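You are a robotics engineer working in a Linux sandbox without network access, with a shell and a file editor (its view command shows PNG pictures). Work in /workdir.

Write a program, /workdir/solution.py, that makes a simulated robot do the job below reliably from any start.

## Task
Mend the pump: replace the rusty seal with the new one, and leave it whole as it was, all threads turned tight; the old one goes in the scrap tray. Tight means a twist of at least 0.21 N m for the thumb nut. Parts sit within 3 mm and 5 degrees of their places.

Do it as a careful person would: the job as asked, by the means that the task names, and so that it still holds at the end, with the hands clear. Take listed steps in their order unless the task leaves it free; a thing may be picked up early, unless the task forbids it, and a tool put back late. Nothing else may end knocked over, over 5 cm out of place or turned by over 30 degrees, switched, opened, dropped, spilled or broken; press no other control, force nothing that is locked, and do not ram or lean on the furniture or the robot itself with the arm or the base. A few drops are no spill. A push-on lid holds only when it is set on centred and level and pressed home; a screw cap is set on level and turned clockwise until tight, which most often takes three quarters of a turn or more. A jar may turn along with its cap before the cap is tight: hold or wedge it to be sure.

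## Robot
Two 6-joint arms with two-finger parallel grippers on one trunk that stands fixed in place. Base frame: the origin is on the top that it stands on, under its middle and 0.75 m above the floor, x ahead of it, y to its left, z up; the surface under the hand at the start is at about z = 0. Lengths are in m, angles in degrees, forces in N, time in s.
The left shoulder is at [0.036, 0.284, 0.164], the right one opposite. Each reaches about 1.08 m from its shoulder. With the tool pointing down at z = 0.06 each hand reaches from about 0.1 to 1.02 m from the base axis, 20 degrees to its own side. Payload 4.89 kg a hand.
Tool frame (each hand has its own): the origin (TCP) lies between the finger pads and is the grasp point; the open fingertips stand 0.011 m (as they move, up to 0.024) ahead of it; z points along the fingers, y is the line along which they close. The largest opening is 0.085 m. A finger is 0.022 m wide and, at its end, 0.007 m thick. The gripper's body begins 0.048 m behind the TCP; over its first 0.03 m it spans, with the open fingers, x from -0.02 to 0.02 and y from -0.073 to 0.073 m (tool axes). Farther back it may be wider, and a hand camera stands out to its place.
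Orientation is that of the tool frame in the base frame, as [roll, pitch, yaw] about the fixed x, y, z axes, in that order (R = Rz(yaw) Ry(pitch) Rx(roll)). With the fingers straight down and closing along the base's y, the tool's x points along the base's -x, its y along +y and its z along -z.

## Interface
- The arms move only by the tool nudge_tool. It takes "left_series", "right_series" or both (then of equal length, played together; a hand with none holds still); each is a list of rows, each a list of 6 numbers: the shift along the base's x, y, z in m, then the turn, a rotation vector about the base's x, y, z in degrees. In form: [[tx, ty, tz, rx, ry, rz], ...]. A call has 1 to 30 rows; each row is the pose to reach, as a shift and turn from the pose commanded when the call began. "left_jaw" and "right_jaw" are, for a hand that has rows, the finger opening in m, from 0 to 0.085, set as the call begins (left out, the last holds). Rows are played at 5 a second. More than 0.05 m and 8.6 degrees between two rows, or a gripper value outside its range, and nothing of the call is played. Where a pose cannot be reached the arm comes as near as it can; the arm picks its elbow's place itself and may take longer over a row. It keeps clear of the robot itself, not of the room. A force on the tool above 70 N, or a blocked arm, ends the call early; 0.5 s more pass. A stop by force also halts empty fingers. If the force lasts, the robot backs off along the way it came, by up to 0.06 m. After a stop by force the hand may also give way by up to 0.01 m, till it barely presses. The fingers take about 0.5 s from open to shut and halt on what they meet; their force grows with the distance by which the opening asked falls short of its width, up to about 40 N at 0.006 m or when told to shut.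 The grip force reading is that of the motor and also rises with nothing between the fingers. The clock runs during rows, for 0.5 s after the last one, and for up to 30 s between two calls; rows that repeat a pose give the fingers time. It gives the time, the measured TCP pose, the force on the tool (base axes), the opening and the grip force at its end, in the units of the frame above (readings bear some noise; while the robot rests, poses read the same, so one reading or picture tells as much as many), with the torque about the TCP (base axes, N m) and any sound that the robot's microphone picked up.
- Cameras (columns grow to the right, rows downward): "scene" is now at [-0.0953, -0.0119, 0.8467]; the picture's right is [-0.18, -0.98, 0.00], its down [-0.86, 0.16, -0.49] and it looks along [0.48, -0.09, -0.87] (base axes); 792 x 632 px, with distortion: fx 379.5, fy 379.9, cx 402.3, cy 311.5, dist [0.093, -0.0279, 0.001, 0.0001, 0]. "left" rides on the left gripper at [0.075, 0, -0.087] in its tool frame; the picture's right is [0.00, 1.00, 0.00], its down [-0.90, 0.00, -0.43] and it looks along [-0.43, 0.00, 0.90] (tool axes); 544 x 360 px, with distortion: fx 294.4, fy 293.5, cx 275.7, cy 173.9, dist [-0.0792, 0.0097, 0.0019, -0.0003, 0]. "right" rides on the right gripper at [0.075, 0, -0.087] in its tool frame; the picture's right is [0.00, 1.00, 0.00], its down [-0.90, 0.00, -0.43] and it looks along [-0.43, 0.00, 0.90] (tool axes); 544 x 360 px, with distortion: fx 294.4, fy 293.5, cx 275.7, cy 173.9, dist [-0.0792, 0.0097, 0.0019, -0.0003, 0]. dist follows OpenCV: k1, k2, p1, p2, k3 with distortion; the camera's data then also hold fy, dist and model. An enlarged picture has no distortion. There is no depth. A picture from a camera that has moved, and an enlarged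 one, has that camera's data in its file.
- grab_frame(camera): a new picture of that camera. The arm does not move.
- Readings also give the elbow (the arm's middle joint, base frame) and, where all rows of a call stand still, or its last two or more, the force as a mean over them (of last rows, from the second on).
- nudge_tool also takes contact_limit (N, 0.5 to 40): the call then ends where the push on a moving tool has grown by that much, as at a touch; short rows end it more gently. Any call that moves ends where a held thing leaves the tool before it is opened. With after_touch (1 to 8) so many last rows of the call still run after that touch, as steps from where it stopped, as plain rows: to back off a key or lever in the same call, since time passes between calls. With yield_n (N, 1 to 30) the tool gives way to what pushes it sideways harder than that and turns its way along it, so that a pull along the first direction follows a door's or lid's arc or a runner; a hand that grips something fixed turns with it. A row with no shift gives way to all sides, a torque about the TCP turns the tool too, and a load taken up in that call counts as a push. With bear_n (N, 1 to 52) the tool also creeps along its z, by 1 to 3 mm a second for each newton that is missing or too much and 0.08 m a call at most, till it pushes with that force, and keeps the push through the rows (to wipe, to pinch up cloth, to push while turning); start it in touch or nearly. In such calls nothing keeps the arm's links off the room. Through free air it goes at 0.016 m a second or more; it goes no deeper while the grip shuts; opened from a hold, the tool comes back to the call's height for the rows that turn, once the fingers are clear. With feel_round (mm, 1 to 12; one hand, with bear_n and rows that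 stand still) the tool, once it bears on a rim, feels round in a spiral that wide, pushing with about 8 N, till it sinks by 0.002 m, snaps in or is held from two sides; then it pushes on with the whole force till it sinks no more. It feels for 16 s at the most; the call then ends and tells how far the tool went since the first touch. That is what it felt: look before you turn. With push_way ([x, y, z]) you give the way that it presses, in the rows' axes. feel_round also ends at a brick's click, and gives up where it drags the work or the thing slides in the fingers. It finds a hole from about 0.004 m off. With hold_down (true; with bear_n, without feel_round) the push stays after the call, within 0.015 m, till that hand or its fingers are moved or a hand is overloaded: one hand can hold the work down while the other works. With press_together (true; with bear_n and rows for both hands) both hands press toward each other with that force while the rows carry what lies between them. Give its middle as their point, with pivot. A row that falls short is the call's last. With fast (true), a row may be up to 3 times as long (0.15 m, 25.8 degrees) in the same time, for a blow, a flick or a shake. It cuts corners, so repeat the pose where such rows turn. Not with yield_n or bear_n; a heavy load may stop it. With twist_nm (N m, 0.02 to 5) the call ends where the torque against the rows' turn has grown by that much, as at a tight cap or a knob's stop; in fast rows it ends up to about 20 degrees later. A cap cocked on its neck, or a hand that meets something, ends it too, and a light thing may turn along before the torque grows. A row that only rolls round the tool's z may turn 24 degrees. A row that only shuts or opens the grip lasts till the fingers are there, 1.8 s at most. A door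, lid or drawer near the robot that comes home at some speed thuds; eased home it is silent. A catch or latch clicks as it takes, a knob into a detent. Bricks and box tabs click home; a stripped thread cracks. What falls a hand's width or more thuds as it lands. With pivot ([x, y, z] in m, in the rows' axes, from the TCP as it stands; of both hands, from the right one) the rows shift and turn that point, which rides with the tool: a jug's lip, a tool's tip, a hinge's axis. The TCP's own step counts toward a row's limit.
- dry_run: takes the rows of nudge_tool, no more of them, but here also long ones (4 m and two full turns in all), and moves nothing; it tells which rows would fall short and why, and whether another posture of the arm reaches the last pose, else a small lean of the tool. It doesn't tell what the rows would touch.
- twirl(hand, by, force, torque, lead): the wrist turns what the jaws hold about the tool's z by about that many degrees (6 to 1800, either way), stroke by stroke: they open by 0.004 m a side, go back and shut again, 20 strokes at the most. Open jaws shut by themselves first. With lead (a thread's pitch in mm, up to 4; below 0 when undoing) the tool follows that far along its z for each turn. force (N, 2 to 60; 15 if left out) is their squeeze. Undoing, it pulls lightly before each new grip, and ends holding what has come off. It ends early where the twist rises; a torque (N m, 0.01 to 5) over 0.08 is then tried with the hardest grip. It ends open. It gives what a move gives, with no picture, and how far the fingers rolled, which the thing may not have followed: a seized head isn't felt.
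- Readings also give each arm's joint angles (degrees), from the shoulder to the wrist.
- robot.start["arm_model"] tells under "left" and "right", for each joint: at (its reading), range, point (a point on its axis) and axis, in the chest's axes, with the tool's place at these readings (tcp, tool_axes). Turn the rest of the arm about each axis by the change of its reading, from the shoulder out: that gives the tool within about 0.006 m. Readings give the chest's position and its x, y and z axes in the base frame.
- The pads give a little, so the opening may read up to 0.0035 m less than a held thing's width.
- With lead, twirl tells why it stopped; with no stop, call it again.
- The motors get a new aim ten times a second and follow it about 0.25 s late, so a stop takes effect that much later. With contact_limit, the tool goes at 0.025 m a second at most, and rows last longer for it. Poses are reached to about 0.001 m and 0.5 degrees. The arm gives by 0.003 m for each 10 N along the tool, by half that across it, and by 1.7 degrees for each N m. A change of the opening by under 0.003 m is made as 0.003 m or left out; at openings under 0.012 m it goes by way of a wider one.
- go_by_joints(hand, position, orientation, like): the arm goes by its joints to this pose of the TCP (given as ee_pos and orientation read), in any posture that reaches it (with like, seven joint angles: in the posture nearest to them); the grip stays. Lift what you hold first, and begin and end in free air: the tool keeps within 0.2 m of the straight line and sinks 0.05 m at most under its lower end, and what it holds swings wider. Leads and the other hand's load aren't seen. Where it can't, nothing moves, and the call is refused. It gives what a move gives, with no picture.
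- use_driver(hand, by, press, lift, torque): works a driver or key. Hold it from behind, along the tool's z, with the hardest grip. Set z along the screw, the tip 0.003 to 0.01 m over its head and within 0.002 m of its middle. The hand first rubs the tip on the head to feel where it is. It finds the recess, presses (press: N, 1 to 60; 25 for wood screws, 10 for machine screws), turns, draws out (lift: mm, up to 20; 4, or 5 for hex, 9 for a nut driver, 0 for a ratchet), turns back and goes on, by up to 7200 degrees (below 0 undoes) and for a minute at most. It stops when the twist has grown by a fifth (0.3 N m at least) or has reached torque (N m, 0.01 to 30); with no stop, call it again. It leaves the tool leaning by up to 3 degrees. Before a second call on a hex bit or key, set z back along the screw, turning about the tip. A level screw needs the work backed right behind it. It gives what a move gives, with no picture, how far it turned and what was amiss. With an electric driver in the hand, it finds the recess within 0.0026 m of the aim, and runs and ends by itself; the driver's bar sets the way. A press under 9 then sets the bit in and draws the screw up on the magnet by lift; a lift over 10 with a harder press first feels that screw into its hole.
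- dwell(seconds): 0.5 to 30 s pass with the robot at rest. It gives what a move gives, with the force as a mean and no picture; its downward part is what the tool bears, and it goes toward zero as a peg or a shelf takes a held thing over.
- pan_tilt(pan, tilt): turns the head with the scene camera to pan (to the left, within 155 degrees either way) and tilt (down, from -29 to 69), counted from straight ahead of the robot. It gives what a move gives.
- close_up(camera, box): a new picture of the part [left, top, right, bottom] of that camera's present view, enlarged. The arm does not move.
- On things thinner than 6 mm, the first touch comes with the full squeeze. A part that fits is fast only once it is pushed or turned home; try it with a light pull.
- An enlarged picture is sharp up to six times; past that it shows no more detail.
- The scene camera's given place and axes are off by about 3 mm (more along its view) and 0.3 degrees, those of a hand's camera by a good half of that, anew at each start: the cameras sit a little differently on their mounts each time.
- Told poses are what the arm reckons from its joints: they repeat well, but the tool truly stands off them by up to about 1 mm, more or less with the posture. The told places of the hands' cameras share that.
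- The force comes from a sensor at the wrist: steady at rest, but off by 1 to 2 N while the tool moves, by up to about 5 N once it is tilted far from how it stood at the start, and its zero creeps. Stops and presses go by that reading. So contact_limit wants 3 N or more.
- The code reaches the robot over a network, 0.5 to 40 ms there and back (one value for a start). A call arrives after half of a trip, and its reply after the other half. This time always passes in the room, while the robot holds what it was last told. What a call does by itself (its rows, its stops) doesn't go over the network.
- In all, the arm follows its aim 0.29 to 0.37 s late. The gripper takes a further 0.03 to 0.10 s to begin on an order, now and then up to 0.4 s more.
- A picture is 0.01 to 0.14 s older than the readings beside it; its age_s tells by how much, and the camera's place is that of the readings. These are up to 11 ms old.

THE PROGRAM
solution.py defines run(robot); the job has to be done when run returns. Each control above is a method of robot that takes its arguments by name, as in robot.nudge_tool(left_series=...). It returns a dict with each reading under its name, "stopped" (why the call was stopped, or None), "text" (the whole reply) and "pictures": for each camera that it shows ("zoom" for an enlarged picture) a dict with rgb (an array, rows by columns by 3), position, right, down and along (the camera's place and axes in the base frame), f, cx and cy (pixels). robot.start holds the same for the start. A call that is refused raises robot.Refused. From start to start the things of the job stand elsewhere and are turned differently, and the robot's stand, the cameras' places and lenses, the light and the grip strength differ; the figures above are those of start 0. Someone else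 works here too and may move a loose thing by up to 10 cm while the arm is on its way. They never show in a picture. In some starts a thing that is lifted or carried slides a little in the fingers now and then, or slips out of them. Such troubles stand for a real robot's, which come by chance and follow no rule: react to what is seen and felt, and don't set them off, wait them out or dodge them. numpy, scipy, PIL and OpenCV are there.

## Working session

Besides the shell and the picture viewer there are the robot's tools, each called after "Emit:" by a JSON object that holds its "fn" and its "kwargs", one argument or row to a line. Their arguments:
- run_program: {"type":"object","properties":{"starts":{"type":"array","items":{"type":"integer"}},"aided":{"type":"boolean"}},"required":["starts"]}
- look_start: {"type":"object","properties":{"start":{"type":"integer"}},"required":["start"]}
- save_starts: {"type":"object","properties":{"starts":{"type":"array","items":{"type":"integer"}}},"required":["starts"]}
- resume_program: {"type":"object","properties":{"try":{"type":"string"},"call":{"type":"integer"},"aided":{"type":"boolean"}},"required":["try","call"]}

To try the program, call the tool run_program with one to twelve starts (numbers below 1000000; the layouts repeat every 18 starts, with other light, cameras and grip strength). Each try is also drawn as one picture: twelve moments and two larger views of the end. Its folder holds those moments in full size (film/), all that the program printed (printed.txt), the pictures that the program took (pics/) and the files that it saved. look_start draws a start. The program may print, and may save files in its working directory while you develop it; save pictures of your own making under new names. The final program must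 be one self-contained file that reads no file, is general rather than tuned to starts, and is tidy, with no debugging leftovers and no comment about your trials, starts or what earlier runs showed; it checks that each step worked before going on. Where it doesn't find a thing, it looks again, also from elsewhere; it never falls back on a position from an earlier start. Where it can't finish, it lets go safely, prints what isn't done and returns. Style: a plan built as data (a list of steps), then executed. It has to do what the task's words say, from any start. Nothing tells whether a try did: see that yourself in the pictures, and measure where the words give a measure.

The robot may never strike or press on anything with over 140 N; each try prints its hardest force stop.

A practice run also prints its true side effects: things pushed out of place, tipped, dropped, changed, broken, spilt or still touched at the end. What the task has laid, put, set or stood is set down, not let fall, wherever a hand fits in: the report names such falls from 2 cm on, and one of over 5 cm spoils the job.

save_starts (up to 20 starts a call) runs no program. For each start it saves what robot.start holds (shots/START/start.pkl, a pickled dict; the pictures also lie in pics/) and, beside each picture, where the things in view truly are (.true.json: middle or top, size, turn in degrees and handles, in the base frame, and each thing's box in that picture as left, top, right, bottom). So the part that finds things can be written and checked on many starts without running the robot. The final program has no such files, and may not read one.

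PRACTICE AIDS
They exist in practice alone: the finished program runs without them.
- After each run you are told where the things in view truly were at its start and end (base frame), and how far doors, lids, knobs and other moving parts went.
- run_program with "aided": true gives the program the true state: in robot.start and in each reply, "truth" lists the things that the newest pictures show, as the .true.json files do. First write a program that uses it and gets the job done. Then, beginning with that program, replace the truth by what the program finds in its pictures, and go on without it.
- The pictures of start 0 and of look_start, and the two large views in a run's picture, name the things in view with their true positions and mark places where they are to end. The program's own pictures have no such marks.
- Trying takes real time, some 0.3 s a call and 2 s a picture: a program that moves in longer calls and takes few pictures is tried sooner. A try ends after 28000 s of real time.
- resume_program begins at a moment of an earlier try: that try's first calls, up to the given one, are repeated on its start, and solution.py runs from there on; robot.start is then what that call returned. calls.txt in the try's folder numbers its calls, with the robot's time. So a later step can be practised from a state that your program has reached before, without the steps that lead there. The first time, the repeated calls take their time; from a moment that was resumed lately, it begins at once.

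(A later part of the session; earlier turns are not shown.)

View /workdir/v/a.png

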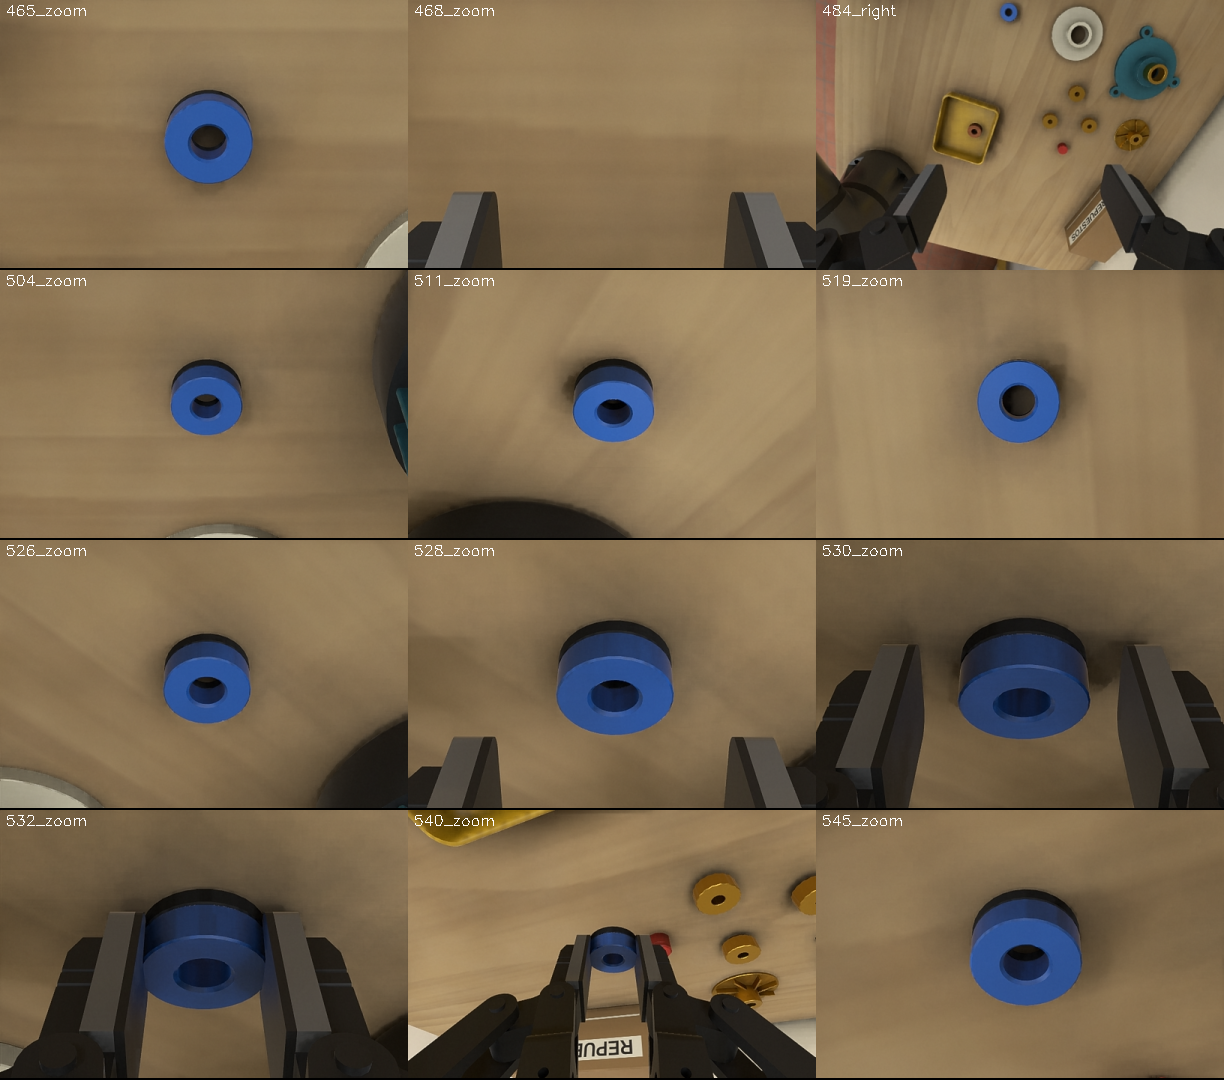

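```bash
cd /workdir; cat dev/cap.py dev/tight.py; python dev/cap.py 016 017 018 | tail -40; grep -l "passed its limit" runs/01[3-8]*/log.txt
```

```text
import sys,re,glob
for r in sorted(sum((glob.glob(f'/workdir/runs/{a}_*') for a in sys.argv[1:]),[])):
    L=open(r+'/log.txt').read().split('\n'); out=[]; step=''
    def pf(l):
        m=re.search(r'\| p \[\S+, \S+, (\S+)\].* F \[\S+, \S+, (\S+)\].* gap (\S+) (\S+)',l); return m and (round(float(m[1])*1000,1),float(m[2]),float(m[4]),'snap' if 'snap' in l else 'pop' if 'pop' in l else '')
    for i,l in enumerate(L):
        if l.startswith('STEP'): step=l
        if 'heard: pop' in l and 'pull' in step: out.append('pull %s'%(pf(L[i-1]),))
        if "'contact_limit': 40" in l: out.append('\n     press %s'%' '.join(str(pf(x)).replace(', ',' ').replace(" ''",'') for x in L[i-1:i+4] if pf(x)))
    print(r[-12:],*out)
import sys,re,glob
for r in sorted(sum((glob.glob(f'/workdir/runs/{a}_*') for a in sys.argv[1:]),[])):
    out=[]; step=''; cur=[]
    for l in open(r+'/log.txt'):
        if l.startswith('STEP'):
            if cur: out.append(' '.join(cur))
            cur=[]; step=l
        if 'twist_nm' in l and 'STOP' in l:
            m=re.search(r'p \[\S+, \S+, (\S+)\].* T \[\S+, \S+, (\S+)\].* q6 (\S+) STOP stopped in row (\d+)',l); cur.append('z%.1f T%s r%s'%(float(m[1])*1000,m[2],m[4]))
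    print(r[-3:],' | '.join(out))
017_start398 pull (183.7, -8.6, 35.6, '') 
     press (210.2 0.3 28.5) (195.4 2.2 25.8 'snap') (225.2 -0.4 29.0) (224.9 -0.1 29.7) (224.8 0.1 0.1)
017_start399 pull (183.6, -15.6, 41.1, '') 
     press (211.0 -1.3 33.0) (195.5 2.2 31.2 'snap') (225.0 -1.6 33.1) (225.0 -0.4 33.4) (225.0 -1.1 0.0)
017_start401 pull (184.2, -12.2, 39.9, '') 
     press (210.9 0.5 32.9) (195.6 2.7 29.6 'snap') (225.7 -0.6 31.8) (225.7 0.0 32.7) (224.4 0.0 0.1)
017_start404 pull (183.4, -15.9, 37.8, '') 
     press (210.3 0.5 30.5) (195.6 2.3 28.3 'snap') (225.0 0.1 30.8) (225.2 0.7 30.3) (225.2 0.7 0.0)
017_start405 pull (183.6, -12.2, 39.8, '') 
     press (210.3 0.5 32.0) (194.9 3.0 30.2 'snap') (224.1 -0.4 32.2) (224.7 0.0 32.2) (224.6 0.6 0.0)
017_start406 pull (183.5, -13.6, 47.2, '') 
     press (210.3 0.2 37.9) (195.3 1.3 37.0 'snap') (225.3 -1.4 37.9) (225.2 -1.1 38.2) (225.1 -0.4 0.1)
017_start407 pull (183.7, -18.8, 35.7, '') 
     press (209.2 0.3 29.0) (196.0 3.6 25.9 'snap') (225.6 -0.6 28.5) (225.7 -0.4 29.0) (224.7 0.2 0.0)
017_start409 pull (183.5, -19.2, 35.9, '') 
     press (210.7 0.5 25.6) (195.6 3.3 25.9 'snap') (225.8 -0.8 26.0) (225.4 -0.3 26.5) (225.3 -0.5 0.0)
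017_start410 pull (184.2, -17.3, 44.7, '') 
     press (210.9 -0.1 36.0) (195.6 1.2 34.9 'snap') (225.9 -1.1 36.3) (225.6 -0.5 36.6) (224.4 -0.8 0.1)
017_start411 pull (183.8, -18.5, 46.5, '') 
     press (210.9 0.4 37.5) (195.2 4.0 37.1 'snap') (225.4 -0.3 37.8) (226.0 0.4 38.1) (225.1 0.4 0.0)
017_start412 pull (184.2, -18.8, 35.8, '') 
     press (210.5 0.4 29.0) (196.0 2.8 25.9 'snap') (226.1 0.1 28.9) (225.9 0.4 29.1) (224.6 0.6 0.1)
018_start500 pull (183.6, -12.9, 35.0, '')
018_start501 pull (183.4, -12.6, 40.6, '') 
     press (211.0 -0.4 32.8) (195.6 3.2 30.4 'snap') (224.7 -1.6 33.3) (224.8 -0.6 32.9) (224.8 -0.6 0.0)
018_start502 pull (183.4, -16.1, 42.0, '')
018_start503 pull (182.9, -13.4, 46.1, '') 
     press (210.0 -1.1 34.0) (195.6 0.8 35.8 'snap') (225.4 -2.1 33.7) (225.2 -1.9 33.3) (225.2 -1.8 0.0)
018_start504 pull (183.8, -18.3, 36.0, '') 
     press (210.9 0.8 29.2) (195.4 4.0 26.2 'snap') (225.9 0.1 29.1) (225.6 0.1 29.1) (224.4 0.1 0.0)
018_start505 pull (183.9, -18.1, 43.4, '') 
     press (210.9 1.3 35.9) (195.6 3.8 33.9 'snap') (225.2 0.6 35.4) (225.3 0.5 35.7) (225.2 0.9 0.1)
018_start506 pull (183.9, -20.4, 34.4, '')
018_start507 pull (184.1, -22.6, 38.8, '') 
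     press (210.8 0.5 31.3) (195.3 4.2 28.7 'snap') (225.4 -0.2 31.7) (225.3 0.3 31.0) (225.2 0.8 0.1)
018_start508
018_start509 pull (184.2, -15.6, 37.8, '')
018_start510 pull (183.5, -12.5, 48.2, '') 
     press (210.9 -0.2 38.6) (194.9 2.7 37.6 'snap') (225.5 -0.5 38.8) (225.2 -0.2 38.5) (225.1 -0.3 0.0)
018_start511 pull (184.2, -9.2, 40.5, '')
runs/018_start502/log.txt
runs/018_start506/log.txt
runs/018_start509/log.txt
```

```bash
cd /workdir; cmp solution.py /tmp/solution_019.py && echo same; wc -l solution.py; ls runs | tail -15; grep -n "open(\|import " solution.py
```

```text
same
1701 solution.py
018_start509
018_start510
018_start511
019_start600
019_start601
019_start602
019_start603
019_start604
019_start605
019_start606
019_start607
019_start608
019_start609
019_start610
019_start611
5:import contextlib
6:import heapq
7:import itertools
8:from dataclasses import dataclass, field
10:import cv2
11:import numpy as np
12:from scipy.spatial.transform import Rotation
```

```bash
cd /workdir; ls runs/019_start611 | head -30; cat runs/019_start611/printed.txt; wc -l runs/019_start611/calls.txt; head -30 runs/019_start611/calls.txt; cat dev/build.sh; cat dev/harness.py; cat dev/trace.py; cat dev/plain.py
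```

```text
calls.txt
film
film.png
pics
printed.txt
solution.py
fit the new seal: the new seal is not where it was
The pump is mended.
888 runs/019_start611/calls.txt
1 4.5 s nudge_tool
2 4.5 s dry_run
3 4.5 s dry_run
4 8.2 s nudge_tool
5 9.2 s nudge_tool
6 9.2 s grab_frame
7 9.3 s dry_run
8 9.3 s dry_run
9 12.6 s nudge_tool
10 12.6 s grab_frame
11 12.6 s dry_run
12 12.6 s dry_run
13 15.9 s nudge_tool
14 15.9 s grab_frame
15 15.9 s dry_run
16 16.0 s dry_run
17 19.2 s nudge_tool
18 19.2 s grab_frame
19 23.8 s dry_run
20 23.8 s dry_run
21 25.6 s nudge_tool
22 27.3 s nudge_tool
23 27.3 s close_up
24 27.3 s dry_run
25 27.4 s dry_run
26 31.4 s nudge_tool
27 31.4 s close_up
28 31.5 s dry_run
29 31.5 s dry_run
30 35.4 s nudge_tool
#!/bin/bash
# build.sh [extra footer files]  -> solution.py
cd /workdir; cat dev/p1_geom.py dev/p2_vision.py dev/p3_hand.py dev/p4_bench.py dev/p5_job.py "$@" > solution.py


# ================= development harness (not part of the final program)
import pickle as _pickle, time as _time, traceback as _tb, builtins as _bi
_T0 = _time.time(); _LIMIT = 13000; _PICS = 560
def note(*a):
    with open('log.txt', 'a') as f: _bi.print(*a, file=f)
def _things(o):
    t = o.get('truth')
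    return (t['things'] if isinstance(t, dict) else t) or []
class _Spy:
    def __init__(s, robot):
        s._r = robot; s.start = robot.start; s.Refused = robot.Refused; s.n = 0; s.pics = 0; s.dry = 0; s.truth = []; s.last = robot.start
        s._keep('start', {}, robot.start)
    def _keep(s, name, k, o):
        o = dict(o)
        if o.get('pictures'):
            o['pictures'] = {c: {a: b for a, b in p.items() if a != 'rgb'} for c, p in o['pictures'].items()}
        with open('replies.pkl', 'ab') as f: _pickle.dump((name, k, o), f)
    def __getattr__(s, name):
        fn = getattr(s._r, name)
        def call(**k):
            t = _time.time()
            if t - _T0 > _LIMIT or s.pics > _PICS: raise RuntimeError('dev limit')
            try: o = fn(**k)
            except s.Refused as e:
                note('  REFUSED', name, e); s._keep(name, k, {'refused': str(e)}); raise
            s.n += 1
            if name != 'dry_run': s._keep(name, k, o)
            if 'time' in o: s.last = o
            if name in ('close_up', 'grab_frame'):
                s.pics += 1; s.truth = _things(o)
                note('  #%d picture %d %s %s' % (s.n, s.pics, name, k))
            elif name == 'dry_run':
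                s.dry += 1
                for a in o:
                    if 'short' in a: note('  dry', str(o[a])[str(o[a]).find('('):][:150])
            else:
                h = k.get('hand') or ('left' if 'left_series' in k else 'right')
                rows = k.get(h + '_series', [])
                extra = {a: b for a, b in k.items() if 'series' not in a}
                snd = [l for l in o['text'].split('\n') if 'sound' in l or 'hear' in l]
                note('  #%d t=%.0f(%.0fs) %s %s n=%d %s | p %s o %s F %s T %s gap %s %s q6 %s%s%s' % (s.n, o['time'], _time.time() - t, h[0], name[:5], len(rows), extra, o[h + '_ee_pos'], o[h + '_orientation'], o[h + '_ft_force'], o[h + '_ft_torque'], o[h + '_finger_gap'], o[h + '_finger_force'], o[h + '_joint angles'][6], ' STOP ' + o['stopped'][:110] if o['stopped'] else '', ' ' + str(snd) if snd else ''))
            return o
        return call
_plain_run = run
def run(robot):
    try: _plain_run(_Spy(robot))
    except Exception:
        note(_tb.format_exc()); _bi.print(_tb.format_exc()[-150:])


# ---- tracing of the vision results (development only)
_R = [None]; _fits = []
_said = []
def print(*a):
    note('PRINT', *a)
    if a not in _said: _bi.print(a[0][:110])
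    _said.append(a)
    if _said.count(a) >= 3: raise RuntimeError('dev: same trouble thrice')
def _mm(v): return (np.array(v) * 1000).round(1).tolist()
_NAMES = {'cover': 'pump cover', 'diffuser': 'diffuser plate'}
def _true(part, pose):
    name = 'thumb nut' if 'nut' in part.name else _NAMES.get(part.name, part.name)
    c = pose.apply(part.height / 2 * UP)
    xs = sorted((x for x in _R[0].truth if x['name'] == name), key=lambda x: np.linalg.norm(np.array(x['centre']) - c))
    return 'TRUE %s tilt %s yaw %s' % (xs[0]['centre'], xs[0].get('tilt'), xs[0]['yaw']) if xs else ''
_fit_edges = fit_edges
def fit_edges(*a, **k):
    f = _fit_edges(*a, **k); _fits.append(f); del _fits[:-40]; return f
def _wrap(cls, name, after):
    fn = getattr(cls, name)
    def w(self, *a, **k):
        t = _time.time(); r = fn(self, *a, **k); after(self, r, *a, **k)
        if _time.time() - t > 6 and cls is Bench: note('   SLOW', name, round(_time.time() - t))
        return r
    setattr(cls, name, w)
def _confirm(s, r, part, views, *a, **k):
    f = _fits[-1]; note('   confirm', part.name, r, _mm(f.pose.p), 'tilt %.1f yaw %.1f share %.2f n %d col %.2f' % (f.pose.tilt, f.pose.yaw, f.share, sum(f.counts), part.colour_share(views, f.pose, s.bodies(but=part))), _true(part, f.pose))
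_wrap(Bench, 'confirm', _confirm)
_wrap(Bench, 'fit_pump', lambda s, r, views, *a, **k: note('   pump', bool(r), _mm((r or _fits[-1]).pose.p)[:2], 'yaw %.2f share %.2f worst %.2f n %d views %d' % ((r or _fits[-1]).pose.yaw, (r or _fits[-1]).share, (r or _fits[-1]).worst, sum((r or _fits[-1]).counts), len(views)), ('mount %s %s' % (_mm(r.mount.p), turn_between(np.eye(3), r.mount.R).round(2))) if r and k.get('mount_slack') else ''))
_wrap(Bench, 'find_pump', lambda s, r, *a: note('   find_pump', r, s.pump and (_mm(s.pump.p), s.pump.yaw)))
_wrap(Eye, 'balance', lambda s, r, *a: note('   cast', s.cast.round(3)))
_wrap(Bench, 'chart_room', lambda s, r, *a: note('   backdrop', len(s.backdrop), [_mm(c.cell_contents.p) for f in s.backdrop for c in f.__closure__ if isinstance(c.cell_contents, Pose)]))
_wrap(Bench, 'sightings', lambda s, r, part, *a: note('   sightings', part.name, [_mm(p) for p in r]))
_wrap(Bench, 'find_tray', lambda s, r, *a: note('   tray', r, s.tray and (_mm(s.tray.p), s.tray.yaw)))
_wrap(Mechanic, 'check_grip', lambda s, r: note('   grip', s.held.name, '' if r[1] else 'SLID', _mm(s.grip.p), 'tilt %.1f' % s.grip.tilt, 'steady %.2f slid %.2f n %d' % (_fits[-2].share, _fits[-1].share, sum(_fits[-2].counts)), 'slid at', _mm((r[0].tool.inverse() * _fits[-1].pose).p), 'world', _mm((r[0].tool * s.grip).p), _true(s.held, r[0].tool * s.grip)))
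_wrap(Mechanic, 'grasp', lambda s, r, part: note('   grasped', part.name, _mm(s.grip.p), 'tilt %.1f' % s.grip.tilt))
_wrap(Mechanic, 'drag_out', lambda s, r, part: note('   dragged', part.name))
_wrap(Mechanic, 'choose', lambda s, r, *a: note('   chose', _mm(r.p), 'yaw %.0f lean %.0f' % (r.yaw, 180 - r.tilt), 'dry', _R[0].dry))
_make_plan = make_plan
def make_plan(m):
    _R[0] = m.hand.robot; _R.append(m)
    def logged(task, action):
        def f(*a): note('STEP', task); return action(*a)
        return f
    return [(t, logged(t, a), p) for t, a, p in _make_plan(m)]


def print(*a):
    note('PRINT', *a)
    if a not in _said: _bi.print(a[0][:100])
    _said.append(a)
```

```bash
cd /workdir; sed -n 1,620p solution.py
```

```text
"""Mend the pump: strip it, scrap the rusty seal, fit the new one and build the pump up again.

Lengths are in metres and angles in degrees, in the robot's base frame unless stated.
"""
import contextlib
import heapq
import itertools
from dataclasses import dataclass, field

import cv2
import numpy as np
from scipy.spatial.transform import Rotation

UP = np.array([0.0, 0.0, 1.0])


class Trouble(Exception):
    """Something could not be done."""


class NoWay(Trouble):
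    """The arm cannot get to where it should; it has not moved."""


# ---------------------------------------------------------------- geometry

def unit(v):
    return v / np.maximum(np.linalg.norm(v, axis=-1, keepdims=True), 1e-12)


def wrap(angle, period=360.0):
    return (angle + period / 2) % period - period / 2


def heading(angle):
    """Level unit vector(s) at that azimuth."""
    a = np.radians(angle)
    return np.stack([np.cos(a), np.sin(a), np.zeros_like(a)], -1)


def azimuth(v):
    return np.degrees(np.arctan2(v[..., 1], v[..., 0]))


def turn(rotvec):
    return Rotation.from_rotvec(rotvec, degrees=True).as_matrix()


def turn_between(a, b):
    """Rotation vector that takes orientation a to orientation b."""
    return Rotation.from_matrix(b @ a.T).as_rotvec(degrees=True)


def swing(a, b):
    """Smallest rotation that takes direction a to direction b."""
    axis = np.cross(a, b)
    if np.linalg.norm(axis) < 1e-9:
        return np.eye(3) if a @ b > 0 else turn(180 * unit(np.cross(a, [0.6, 0.8, 0.1])))
    return turn(unit(axis) * np.degrees(np.arctan2(np.linalg.norm(axis), a @ b)))


def tool_down(yaw, lean=0.0):
    """Tool pointing down with its camera towards azimuth yaw; lean tips the wrist that way."""
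    x, y = heading(yaw), heading(yaw - 90.0)
    return turn(-lean * y) @ np.stack([x, y, -UP], 1)


def at_height(p, z):
    return np.array([p[0], p[1], z], float)


def gap_xy(a, b):
    return float(np.hypot(a[0] - b[0], a[1] - b[1]))


@dataclass
class Pose:
    p: np.ndarray
    R: np.ndarray = field(default_factory=lambda: np.eye(3))

    def __mul__(self, other):
        return Pose(self.p + self.R @ other.p, self.R @ other.R)

    def inverse(self):
        return Pose(-self.R.T @ self.p, self.R.T)

    def apply(self, points):
        return np.asarray(points) @ self.R.T + self.p

    def shifted(self, d):
        return Pose(self.p + d, self.R)

    def backed(self, distance):
        """The pose drawn back along its own z."""
        return self.shifted(-distance * self.R[:, 2])

    @property
    def yaw(self):
        return float(azimuth(self.R[:, 0]))

    @property
    def tilt(self):
        return float(np.degrees(np.arccos(np.clip(self.R[2, 2], -1, 1))))


def standing(p, yaw=0.0):
    return Pose(np.array(p, float), turn(yaw * UP))


# An obstacle is a function that gives the signed distance of points from a solid.

def outside(excess):
    return np.linalg.norm(np.maximum(excess, 0), axis=-1) + np.minimum(excess.max(-1), 0)


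def corners(low, high):
    return np.array(list(itertools.product(*zip(low, high))), float)


def solid_box(pose, low, high):
    middle, half = (np.array(high) + low) / 2, (np.array(high) - low) / 2
    return lambda P: outside(np.abs((P - pose.p) @ pose.R - middle) - half)


def rings_mm(*rows):
    """A shape: upright rings, one a row, each as x, y, outer radius, bore radius, bottom and top."""
    return np.array(rows, float).reshape(-1, 6) / 1000


def solid_rings(shape, pose):
    x, y, radius, bore, low, high = shape.T

    def distance(P):
        Q = ((P - pose.p) @ pose.R)[..., None, :]
        r = np.hypot(Q[..., 0] - x, Q[..., 1] - y)
        across = np.maximum(r - radius, np.where(bore > 0, bore - r, -1))
        return outside(np.stack([across, np.maximum(low - Q[..., 2], Q[..., 2] - high)], -1)).min(-1)
    return distance


def rod_distance(P, a, b, radius):
    along = np.clip(((P - a) * (b - a)).sum(-1) / (((b - a) ** 2).sum(-1) + 1e-12), 0, 1)
    return np.linalg.norm(P - a - along[..., None] * (b - a), axis=-1) - radius


def solid_rod(a, b, radius):
    return lambda P: rod_distance(P, np.asarray(a), np.asarray(b), radius)


TRAY = (-0.06, -0.05, 0), (0.06, 0.05, 0.028)


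def solid_tray(pose):
    outer = solid_box(pose, *TRAY)
    hollow = solid_box(pose, (-0.055, -0.045, 0.004), (0.055, 0.045, 1))
    return lambda P: np.maximum(outer(P), -hollow(P))


def solid_easel(pose):
    """The leaflet: a board that leans back from its front edge, whose right end is at pose."""
    def distance(P):
        x, y, z = np.moveaxis((P - pose.p) @ pose.R, -1, 0)
        return np.maximum.reduce([0.574 * z - 0.819 * x, z - 0.27, -y, y - 0.43, x - 0.2])
    return distance


MAST = [solid_rings(rings_mm((0, 0, 48, 0, 0, 90)), standing([0, 0, 0])),
        solid_box(standing([0, 0, 0]), (-0.12, -0.027, 0.085), (0.071, 0.027, 0.118)),
        solid_rod((0, 0, 0.11), (-0.15, 0, 0.75), 0.02)]


# ---------------------------------------------------------------- the arms' shape

def tip_reach(gap):
    """How far the fingertips stand ahead of the TCP at that opening."""
    return float(np.interp(gap, [0.0, 0.02, 0.04, 0.06, 0.085], [0.024, 0.0235, 0.022, 0.0185, 0.011]))


def gripper_balls(gap):
    """Balls (x, y, z, radius), in tool axes, that wrap the fingers, the gripper and its camera."""
    tip, half = tip_reach(gap), gap / 2
    balls = [(0, 0, z, 0.042) for z in (-0.11, -0.135, -0.16, -0.185)]
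    balls += [(0.078, 0, -0.099, 0.022), (0.052, 0, -0.112, 0.018), (0, 0, -0.085, 0.028)]
    for side in (-1, 1):
        for x in (-0.007, 0.007):
            balls += [(x, side * (half + 0.0035), tip - 0.004, 0.004),
                      (x, side * (half + 0.006), tip - 0.013, 0.007),
                      (x * 0.7, side * (half + 0.009), tip - 0.028, 0.010)]
        balls += [(0, side * (half + 0.013), tip - 0.046, 0.016),
                  (0, side * (half / 2 + 0.032), tip - 0.067, 0.02),
                  (0, side * (half / 3 + 0.042), tip - 0.088, 0.02)]
    return np.array(balls)


class ArmShape:
    """Kinematics and bulk of one arm, with its elbow up."""
    UPPER, FORE, SIDE, WRIST, TOOL, SHOULDER_Z = 0.425, 0.392, 0.134, 0.1, 0.2422, 0.164

    def __init__(self, start, side):
        self.sign = 1.0 if side == "right" else -1.0
        self.base = at_height(start["arm_model"][side]["point"][0], self.SHOULDER_Z)

    def axes(self, p, z):
        """The arm's forward and sideways directions, and the axis of its last joint but one."""
        d = p - self.TOOL * z - self.base
        radius = np.maximum(np.hypot(d[..., 0], d[..., 1]), self.SIDE + 1e-6)
        forward = heading(azimuth(d) - self.sign * np.degrees(np.arcsin(self.SIDE / radius)))
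        aside = self.sign * np.cross(UP, forward)
        return forward, aside, self.sign * unit(np.cross(z, aside))

    def roll(self, pose):
        """Angle of the last joint about the tool's z; zero is the middle of its range."""
        z, home = pose.R[:, 2], -self.axes(pose.p, pose.R[:, 2])[2]
        return float(np.degrees(np.arctan2(np.cross(home, pose.R[:, 0]) @ z, home @ pose.R[:, 0])))

    def rolled(self, p, z, roll):
        x = turn(roll * z) @ -self.axes(p, z)[2]
        return Pose(p, np.stack([x, np.cross(z, x), z], 1))

    def between(self, a, b, t):
        """The point that far on the way from a to b: a straight way, or an arc where that would cross the arm's foot."""
        ends, straight = np.array([at_height(p - self.base, 0.0) for p in (a, b)]), a + t * (b - a)
        radii = np.linalg.norm(ends, axis=1)
        if rod_distance(np.zeros(3), *ends, 0.0) > min(radii.min() - 0.02, 0.22):
            return straight
        return at_height(self.base + np.interp(t, (0, 1), radii) * heading(np.interp(t, (0, 1), azimuth(ends))), straight[2])

    def links(self, p, z):
        """For tool places p and directions z: the links as rods, and whether the arm gets there."""
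        forward, aside, axis = self.axes(p, z)
        wrist3 = p - self.TOOL * z
        wrist2 = wrist3 - self.WRIST * axis
        wrist1 = wrist2 - 0.127 * aside
        out, up = ((wrist1 - self.base) * forward).sum(-1), wrist1[..., 2] - self.SHOULDER_Z
        span = np.hypot(out, up)
        spread = (self.UPPER ** 2 + span ** 2 - self.FORE ** 2) / (2 * self.UPPER * span)
        lean = np.arctan2(out, up) - np.arccos(np.clip(spread, -1, 1))
        elbow = self.base + self.UPPER * (np.sin(lean)[..., None] * forward + np.cos(lean)[..., None] * UP)
        base = np.broadcast_to(self.base, elbow.shape)
        rods = [(base - 0.15 * UP, base + 0.01 * UP, 0.066),
                (base, base + 0.15 * aside, 0.06),
                (base + 0.138 * aside, elbow + 0.138 * aside, 0.05),
                (elbow, elbow + 0.15 * aside, 0.06),
                (elbow, wrist1, 0.04),
                (wrist1 - 0.012 * aside, wrist2, 0.042),
                (wrist2 - 0.02 * axis, wrist3, 0.042),
                (wrist3 - 0.02 * z, wrist3 + 0.06 * z, 0.042)]
        return rods, (span > 0.125) & (span < 0.8) & (out > 0.02) & (np.abs((z * aside).sum(-1)) < 0.95)

    def solids(self, pose, gap):
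        rods, _ = self.links(pose.p, pose.R[:, 2])
        reach = max(0.05 + gap / 3, 0.1)
        return [solid_rod(*rod) for rod in rods] + [solid_rod(*pose.apply([[0, 0, -0.1], [0, 0, -0.07]]), reach)]

    def clearance(self, poses, gap, obstacles, load=None):
        """For each tool pose, the room between the arm and the bench, the obstacles or itself.

        The fingers are guided more finely than the rest, so their room counts five times over.
        """
        p, R = np.array([q.p for q in poses]), np.array([q.R for q in poses])
        rods, reachable = self.links(p, R[:, :, 2])
        balls = gripper_balls(gap) if load is None else np.vstack([gripper_balls(gap), load])
        hand = p[:, None] + np.einsum("nij,kj->nki", R, balls[:, :3])
        points, radii = [hand], [balls[:, 3]]
        for (a, b, radius), count in zip(rods[1:], (3, 7, 3, 9, 4, 4, 3)):
            points.append(a[:, None] + np.linspace(0, 1, count)[:, None] * (b - a)[:, None])
            radii.append(np.full(count, radius))
        points, radii = np.concatenate(points, 1), np.concatenate(radii)
        distance = np.min([points[..., 2]] + [solid(points) for solid in obstacles], 0)
        least = np.where(reachable, ((distance - radii) * np.where(radii < 0.011, 5, 1)).min(1), -1.0)
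        for a, b, radius in rods[:5]:
            least = np.minimum(least, (rod_distance(hand, a[:, None], b[:, None], radius) - balls[:, 3]).min(1))
        return least



# ---------------------------------------------------------------- pictures

# Colours, as ranges of log(red / green), log(blue / green) and brightness.
COLOURS = {"teal": ((-1.2, -0.1, 20), (-0.25, 0.3, 150)),
           "blue": ((-1.5, 0.38, 25), (-0.2, 2.0, 255)),
           "brass": ((0.0, -4.0, 25), (0.6, -0.5, 255)),
           "red": ((0.7, -0.6, 25), (3.0, 0.3, 255)),
           "rust": ((0.31, -0.5, 35), (0.65, -0.12, 170)),
           "white": ((-0.09, -0.18, 70), (0.1, 0.1, 255)),
           "dark": ((-0.25, -0.3, 0), (0.25, 0.35, 62))}
WOOD = np.array([0.17, -0.29])          # the bench's tint in plain light


class View:
    """A picture of a hand's camera. seat is the camera's told pose on the tool, mount its correction."""

    def __init__(self, picture, seat, mount, gap):
        self.image = cv2.GaussianBlur(np.asarray(picture["rgb"], np.float32), (0, 0), 0.9)
        self.focal = np.array([picture["f"], picture.get("fy", picture["f"])], float)
        self.middle = np.array([picture["cx"], picture["cy"]], float)
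        self.dist = np.array(picture.get("dist", np.zeros(5)), float)
        axes = Rotation.from_matrix(np.array([picture[k] for k in ("right", "down", "along")], float).T)
        told = Pose(np.array(picture["position"], float), axes.as_matrix())
        self.camera, self.tool, self.gap = told * mount, told * seat.inverse(), gap
        logs = np.log(self.image + 4)
        self.tints = np.dstack([logs[..., 0] - logs[..., 1], logs[..., 2] - logs[..., 1], self.image.mean(-1)])

    def mask(self, colour):
        return cv2.inRange(self.tints, *COLOURS[colour]).astype(np.float32) / 255

    def project(self, P):
        Q = (P - self.camera.p) @ self.camera.R
        x, y = np.moveaxis(np.clip(Q[..., :2] / np.maximum(Q[..., 2:], 1e-6), -1.6, 1.6), -1, 0)
        (k1, k2, p1, p2, k3), r2 = self.dist, x * x + y * y
        scale = 1 + r2 * (k1 + r2 * (k2 + r2 * k3))
        bent = np.stack([x * scale + 2 * p1 * x * y + p2 * (r2 + 2 * x * x),
                         y * scale + 2 * p2 * x * y + p1 * (r2 + 2 * y * y)], -1)
        return bent * self.focal + self.middle

    def sample(self, image, P):
        """The image's values where the points, in rows and columns, show in the picture."""
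        u, v = np.moveaxis(self.project(P).astype(np.float32), -1, 0)
        return cv2.remap(image, u, v, cv2.INTER_LINEAR, borderMode=cv2.BORDER_REPLICATE)

    def bench_tint(self):
        """The commonest tint before the robot."""
        cells = patch(0.05, 0.55, -0.6, 0.6, 0.008)
        return np.median(self.sample(self.tints, cells)[self.shows(cells)], 0)

    def pixel_size(self, p):
        return float(np.linalg.norm(p - self.camera.p) / self.focal[0])

    def apart_from(self, things, margin=0.004):
        """A mask of the picture without the things, each given by points on its hull."""
        mask = np.ones(self.image.shape[:2], np.float32)
        for points in things:
            hull = cv2.convexHull(np.rint(self.project(points)).astype(np.int32))
            cv2.fillConvexPoly(mask, hull, 0)
            cv2.polylines(mask, [hull], True, 0, 1 + int(2 * margin / self.pixel_size(points.mean(0))))
        return mask

    def shows(self, P):
        """Which points lie within the picture and not behind a finger."""
        uv = self.project(P)
        seen = ((uv > 2) & (uv < np.array(self.image.shape[1::-1]) - 3)).all(-1)
        seen &= (P - self.camera.p) @ self.camera.R[:, 2] > 0.02
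        local = self.tool.inverse()
        eye, Q = local.apply(self.camera.p), local.apply(P)
        for back in np.arange(0.0, 0.072, 0.004):
            t = (tip_reach(self.gap) - back - eye[2]) / np.maximum(Q[..., 2] - eye[2], 1e-6)
            x, y = np.abs(eye[0] + t * (Q[..., 0] - eye[0])), np.abs(eye[1] + t * (Q[..., 1] - eye[1]))
            half_width, inner, outer = ((0.012, self.gap / 2, self.gap / 2 + 0.009 + 0.45 * back) if back < 0.04
                                        else (0.022, self.gap / 2 * (0.09 - back) / 0.05, 0.085))
            seen &= ~((t < 1) & (x < half_width) & (y > inner) & (y < outer))
        return seen


# ---------------------------------------------------------------- round things and their edges

def behind(shape, P, eye, skin=0.0004):
    """Which points the shape hides from the eye; all in the shape's own frame."""
    x, y, radius, bore, low, high = shape.T
    way = eye - P
    rise = np.where(np.abs(way[:, 2:]) < 1e-9, 1e-9, way[:, 2:])
    t0, t1 = np.sort(np.clip([(low + skin - P[:, 2:]) / rise, (high - skin - P[:, 2:]) / rise], 0, 1), 0)
    px, py, wx, wy = P[:, :1] - x, P[:, 1:2] - y, way[:, :1], way[:, 1:2]
    nearest = np.clip(-(px * wx + py * wy) / (wx * wx + wy * wy + 1e-12), t0, t1)
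    r0, r1, r_least = (np.hypot(px + t * wx, py + t * wy) for t in (t0, t1, nearest))
    return ((t1 > t0) & (r_least < radius - skin) & (np.maximum(r0, r1) > np.where(bore > 0, bore + skin, 0))).any(1)


def outline(shape, eye, spacing=0.0022):
    """Points on the shape's edges as seen from the eye, and the edges' directions there."""
    circles = [(x, y, r, z) for x, y, *radii, low, high in shape for r in radii for z in (low, high) if r > 0]
    points, directions = [], []
    for x, y, r, z in (circle for circle in circles if circles.count(circle) == 1):
        out = heading(np.linspace(0, 360, int(2 * np.pi * r / spacing) + 8, endpoint=False))
        points.append(r * out + (x, y, z))
        directions.append(np.cross(UP, out))
    for x, y, radius, _, low, high in shape:
        centre = np.array([x, y, 0.0])
        if gap_xy(eye, centre) > radius:
            flank = azimuth(eye - centre) + np.degrees(np.arccos(radius / gap_xy(eye, centre))) * np.array([-1, 1])
            for z in np.arange(low + spacing / 2, high, spacing):
                points.append(centre + radius * heading(flank) + z * UP)
                directions.append(np.array([UP, UP]))
    return np.concatenate(points), np.concatenate(directions)


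def in_sight(view, P, bodies):
    """Which points show in the view, clear of the bodies, given as (shape, pose)."""
    seen = view.shows(P)
    for shape, pose in bodies:
        local = pose.inverse()
        seen[seen] = ~behind(shape, local.apply(P[seen]), local.apply(view.camera.p))
    return seen


def visible_edges(view, shape, pose, others=()):
    """The edge points that show in the view, and at each the direction across the edge."""
    points, directions = outline(shape, pose.inverse().apply(view.camera.p))
    P = pose.apply(points)
    across = np.cross(unit(P - view.camera.p), directions @ pose.R.T)
    seen = in_sight(view, P, [(shape, pose), *others]) & (np.linalg.norm(across, axis=1) > 0.25)
    return P[seen], unit(across[seen])


def contrast(a, b):
    """How unlike two colours are; a change of hue counts for more than one of brightness."""
    d = a - b
    grey = d.mean(-1)
    return np.sqrt(grey ** 2 + 2.5 * ((d - grey[..., None]) ** 2).sum(-1))


def edge_offsets(view, P, across, reach):
    """How far from each point the picture has its edge, and how distinct that is, from 0 to 1."""
    pixel = view.pixel_size(P.mean(0))
    step = max(pixel / 2, reach / 12)
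    s = np.arange(-int(max(reach, 1.5 * pixel) / step) - 3, int(max(reach, 1.5 * pixel) / step) + 4) * step
    colours = view.sample(view.image, P[:, None] + s[:, None] * across[:, None])
    slope = contrast(colours[:, 4:], colours[:, :-4]) / (colours.mean((1, 2))[:, None] + 25)
    s, rows = s[2:-2], np.arange(len(P))
    inner = slope[:, 1:-1]
    peaks = np.where((inner >= slope[:, :-2]) & (inner > slope[:, 2:]), inner, 0)
    best = np.argmax(np.sqrt(peaks) / (1 + (s[1:-1] / s[-1]) ** 2), 1)
    before, at, after = (slope[rows, best + k] for k in range(3))
    offset = s[best + 1] + step * np.clip(0.5 * (before - after) / np.minimum(before - 2 * at + after, -1e-9), -1, 1)
    return offset, np.clip((peaks[rows, best] - 0.025) / 0.06, 0, 1)


@dataclass
class Fit:
    """Where a shape's edges agree best with the pictures, and how many of them do in each."""
    pose: Pose
    matched: list
    counts: list
    mount: Pose

    @property
    def share(self):
        return sum(self.matched) / max(sum(self.counts), 30)

    @property
    def worst(self):
        """The share in the view that agrees least, of those that show a good part of the shape."""
        return min([self.share] + [m / n for m, n in zip(self.matched, self.counts) if n > 0.5 * max(self.counts)])


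def fit_edges(views, shape, pose, slack, others=(), axes=np.eye(3), reaches=(2, 1.2, 0.7, 0.5, 0.4), mount_slack=(0, 0)):
    """Move the shape till its edges lie on those in the views.

    slack is how far it may be expected to be off, as a shift (m) and a turn (degrees) along and about
    the axes. With mount_slack (m, degrees) the camera's seat on the hand is corrected as well.
    """
    sigma = np.r_[slack[:3], np.radians(slack[3:]), [mount_slack[0]] * 3, [np.radians(mount_slack[1])] * 3]
    total, mount, lift = np.zeros(12), Pose(np.zeros(3)), shape[:, 4:].mean() * UP
    for reach in np.array(reaches) / 1000:
        pivot, rows, offsets, weights, matched, counts = pose.apply(lift), [], [], [], [], []
        for view in views:
            P, N = visible_edges(view, shape, pose, others)
            if len(P) < 5:
                continue
            offset, distinct = edge_offsets(view, P, N, reach)
            tolerance = max(reach / 2, 0.7 * view.pixel_size(pivot))
            eye = view.camera
            rows.append(np.hstack([N @ axes, np.cross(P - pivot, N) @ axes, -N @ eye.R, -np.cross(P - eye.p, N) @ eye.R]))
            offsets.append(offset)
            weights.append(distinct / tolerance ** 2)
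            matched.append(float((distinct * np.exp(-0.5 * (offset / (1.5 * tolerance)) ** 2)).sum()))
            counts.append(len(P))
        if not rows:
            break
        J, offset, weight = np.vstack(rows) * sigma, np.concatenate(offsets), np.concatenate(weights)
        step = np.zeros(12)
        for _ in range(4):
            w = 0.3 * weight / (1 + weight * (offset - J @ step) ** 2)
            step = np.linalg.solve(J.T @ (J * w[:, None]) + np.eye(12), J.T @ (w * offset) - total)
        total += step
        shift, spin, eye_shift, eye_spin = (step * sigma).reshape(4, 3)
        rotation = turn(np.degrees(axes @ spin))
        pose = Pose(pivot + axes @ shift + rotation @ (pose.p - pivot), rotation @ pose.R)
        if any(mount_slack):
            change = Pose(eye_shift, turn(np.degrees(eye_spin)))
            mount = mount * change
            for view in views:
                view.camera = view.camera * change
    return Fit(pose, matched, counts, mount)


def edge_scores(views, shape, pose, shifts, blur, others=()):
    """For each shift of the shape, how well its edges agree with the views, to within the blur."""
    scores, count = np.zeros(len(shifts)), 0
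    for view in views:
        P, N = (values[::1 + int(blur / 0.0022)] for values in visible_edges(view, shape, pose, others))
        if len(P):
            image = cv2.GaussianBlur(view.image, (0, 0), max(0.5 * blur / view.pixel_size(pose.p), 0.3))
            a, b = (view.sample(image, shifts[:, None] + P + side * 0.7 * blur * N) for side in (-1, 1))
            scores += np.tanh(contrast(a, b) / (0.3 * (a + b).mean(-1) / 2 + 8)).sum(1)
            count += len(P)
    return scores / max(count, 30)


def grid(radius, step, first=np.array([1.0, 0, 0]), second=np.array([0, 1.0, 0])):
    """Points of a square grid that lie within the radius."""
    s = np.arange(-int(radius / step), int(radius / step) + 1) * step
    points = (s[:, None, None] * first + s[None, :, None] * second).reshape(-1, 3)
    return points[np.linalg.norm(points, axis=1) <= radius]


def ball(radius, step):
    """Points of a cubic grid that lie within the radius."""
    points = np.concatenate([grid(radius, step) + k * step * UP for k in range(-int(radius / step), int(radius / step) + 1)])
    return points[np.linalg.norm(points, axis=1) <= radius]


def attitudes(symmetry):
    """Orientations, spread evenly, of a thing that looks the same after that turn about its z."""
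    for tilt in np.arange(0.0, 181.0, 18.0):
        for way in np.linspace(0, 360, max(round(20 * np.sin(np.radians(tilt))), 1), endpoint=False):
            for yaw in np.arange(-symmetry / 2, symmetry / 2 or 1, 30.0):
                yield turn(tilt * heading(way)) @ turn(yaw * UP)


def patch(x0, x1, y0, y1, step=0.003):
    """Points that fill a level rectangle."""
    x, y = np.meshgrid(np.arange(x0, x1, step) + step / 2, np.arange(y0, y1, step) + step / 2, indexing="ij")
    return np.stack([x, y, np.zeros_like(x)], -1)


def annulus(inner, outer):
    points = grid(outer, (outer - inner) / 5)
    return points[np.linalg.norm(points, axis=1) >= inner]


# ---------------------------------------------------------------- finding things by their colours

def blocked(P, eye, solids, margin=0.004):
    """Which points lie in a solid or behind one, as seen from the eye."""
    rise = np.r_[np.arange(0.0, 0.06, 0.008), np.arange(0.06, 0.3, 0.02)]
    Q = P[:, None] + np.minimum(rise / (eye[2] - P[:, 2:]), 0.8)[..., None] * (eye - P)[:, None]
    return np.any([(distance(Q) < margin).any(1) for distance in solids], 0)


class Chart:
    """Views laid flat on a level grid."""

    def __init__(self, views, bounds, step):
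        self.views, self.step, self.cells = views, step, patch(*bounds, step)

    def layer(self, colour, z, known=(), alike=()):
        """The share of the views that show the colour at each cell.

        A view does not count where known solids hide the cell, or where it shows one of the things alike.
        """
        P = self.cells + z * UP
        total, count = np.zeros(P.shape[:2], np.float32), np.zeros(P.shape[:2], np.float32)
        for view in self.views:
            seen, mask = view.shows(P) & (view.sample(view.apart_from(alike), P) > 0.5), view.sample(view.mask(colour), P)
            if known:
                near = seen & (cv2.dilate(total + mask, np.ones((3, 3))) > 0)
                seen[near] = ~blocked(P[near], view.camera.p, known)
            total, count = total + mask * seen, count + seen
        return total / np.maximum(count, 1)

    def bare(self):
        """The cells at which some view shows the bare bench."""
        bare = np.zeros(self.cells.shape[:2], bool)
        for view in self.views:
            seen, tints, usual = view.shows(self.cells), view.sample(view.tints, self.cells), view.bench_tint()
            bare |= seen & (np.abs(tints - usual)[..., :2] < (0.06, 0.085)).all(-1) & (tints[..., 2] > 0.55 * usual[2])
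        return cv2.medianBlur(bare.astype(np.uint8), 3) > 0

    def match(self, marks, yaws=(0.0,)):
        """How well a pattern fits at each cell, and at which yaw. A mark is (layer, points, weight)."""
        scores = np.zeros((len(yaws), *self.cells.shape[:2]), np.float32)
        for score, yaw in zip(scores, yaws):
            for layer, points, weight in marks:
                cells = np.rint(points.reshape(-1, 3) @ turn(yaw * UP).T / self.step).astype(int)[:, :2]
                half = np.abs(cells).max(0)
                kernel = np.zeros(2 * half + 1, np.float32)
                np.add.at(kernel, tuple((cells + half).T), weight / len(cells))
                score += cv2.filter2D(layer, -1, kernel, borderType=cv2.BORDER_CONSTANT)
        return scores.max(0), np.asarray(yaws)[scores.argmax(0)]

    def best(self, marks, yaws=(0.0,), allowed=True):
        """The pose at which a pattern fits best, and its score."""
        scores, yaws = self.match(marks, yaws)
        cell = np.unravel_index(np.argmax(np.where(allowed, scores, -np.inf)), scores.shape)
        return standing(self.cells[cell], yaws[cell]), float(scores[cell])


# ---------------------------------------------------------------- a hand and its camera

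ROLL_LIMIT = 168.0
WIDE = 0.085                            # the largest opening


class Hand:
    """One arm with its gripper. It keeps track of the pose that it was last told to hold."""

    def __init__(self, robot, side):
        self.robot, self.side = robot, side
        self.shape = ArmShape(robot.start, side)
        self.read(robot.start)
        self.aim = self.pose

    def read(self, reply):
        def reading(name):
            return np.array(reply[f"{self.side}_{name}"], float)
        self.pose = Pose(reading("ee_pos"), Rotation.from_euler("xyz", reading("orientation"), degrees=True).as_matrix())
        self.force, self.gap = reading("ft_force"), float(reading("finger_gap"))
        self.stopped = reply.get("stopped")
        if any(key.startswith(f"{self.side} hand out of reach") for key in reply):
            self.stopped = self.stopped or "a pose was out of reach"

    @property
    def roll(self):
        return self.shape.roll(self.aim)

    def row(self, pose):
        return np.r_[pose.p - self.aim.p, turn_between(self.aim.R, pose.R)]

    def series(self, rows):
        return {f"{self.side}_series": np.round(rows, 6).tolist()}
```

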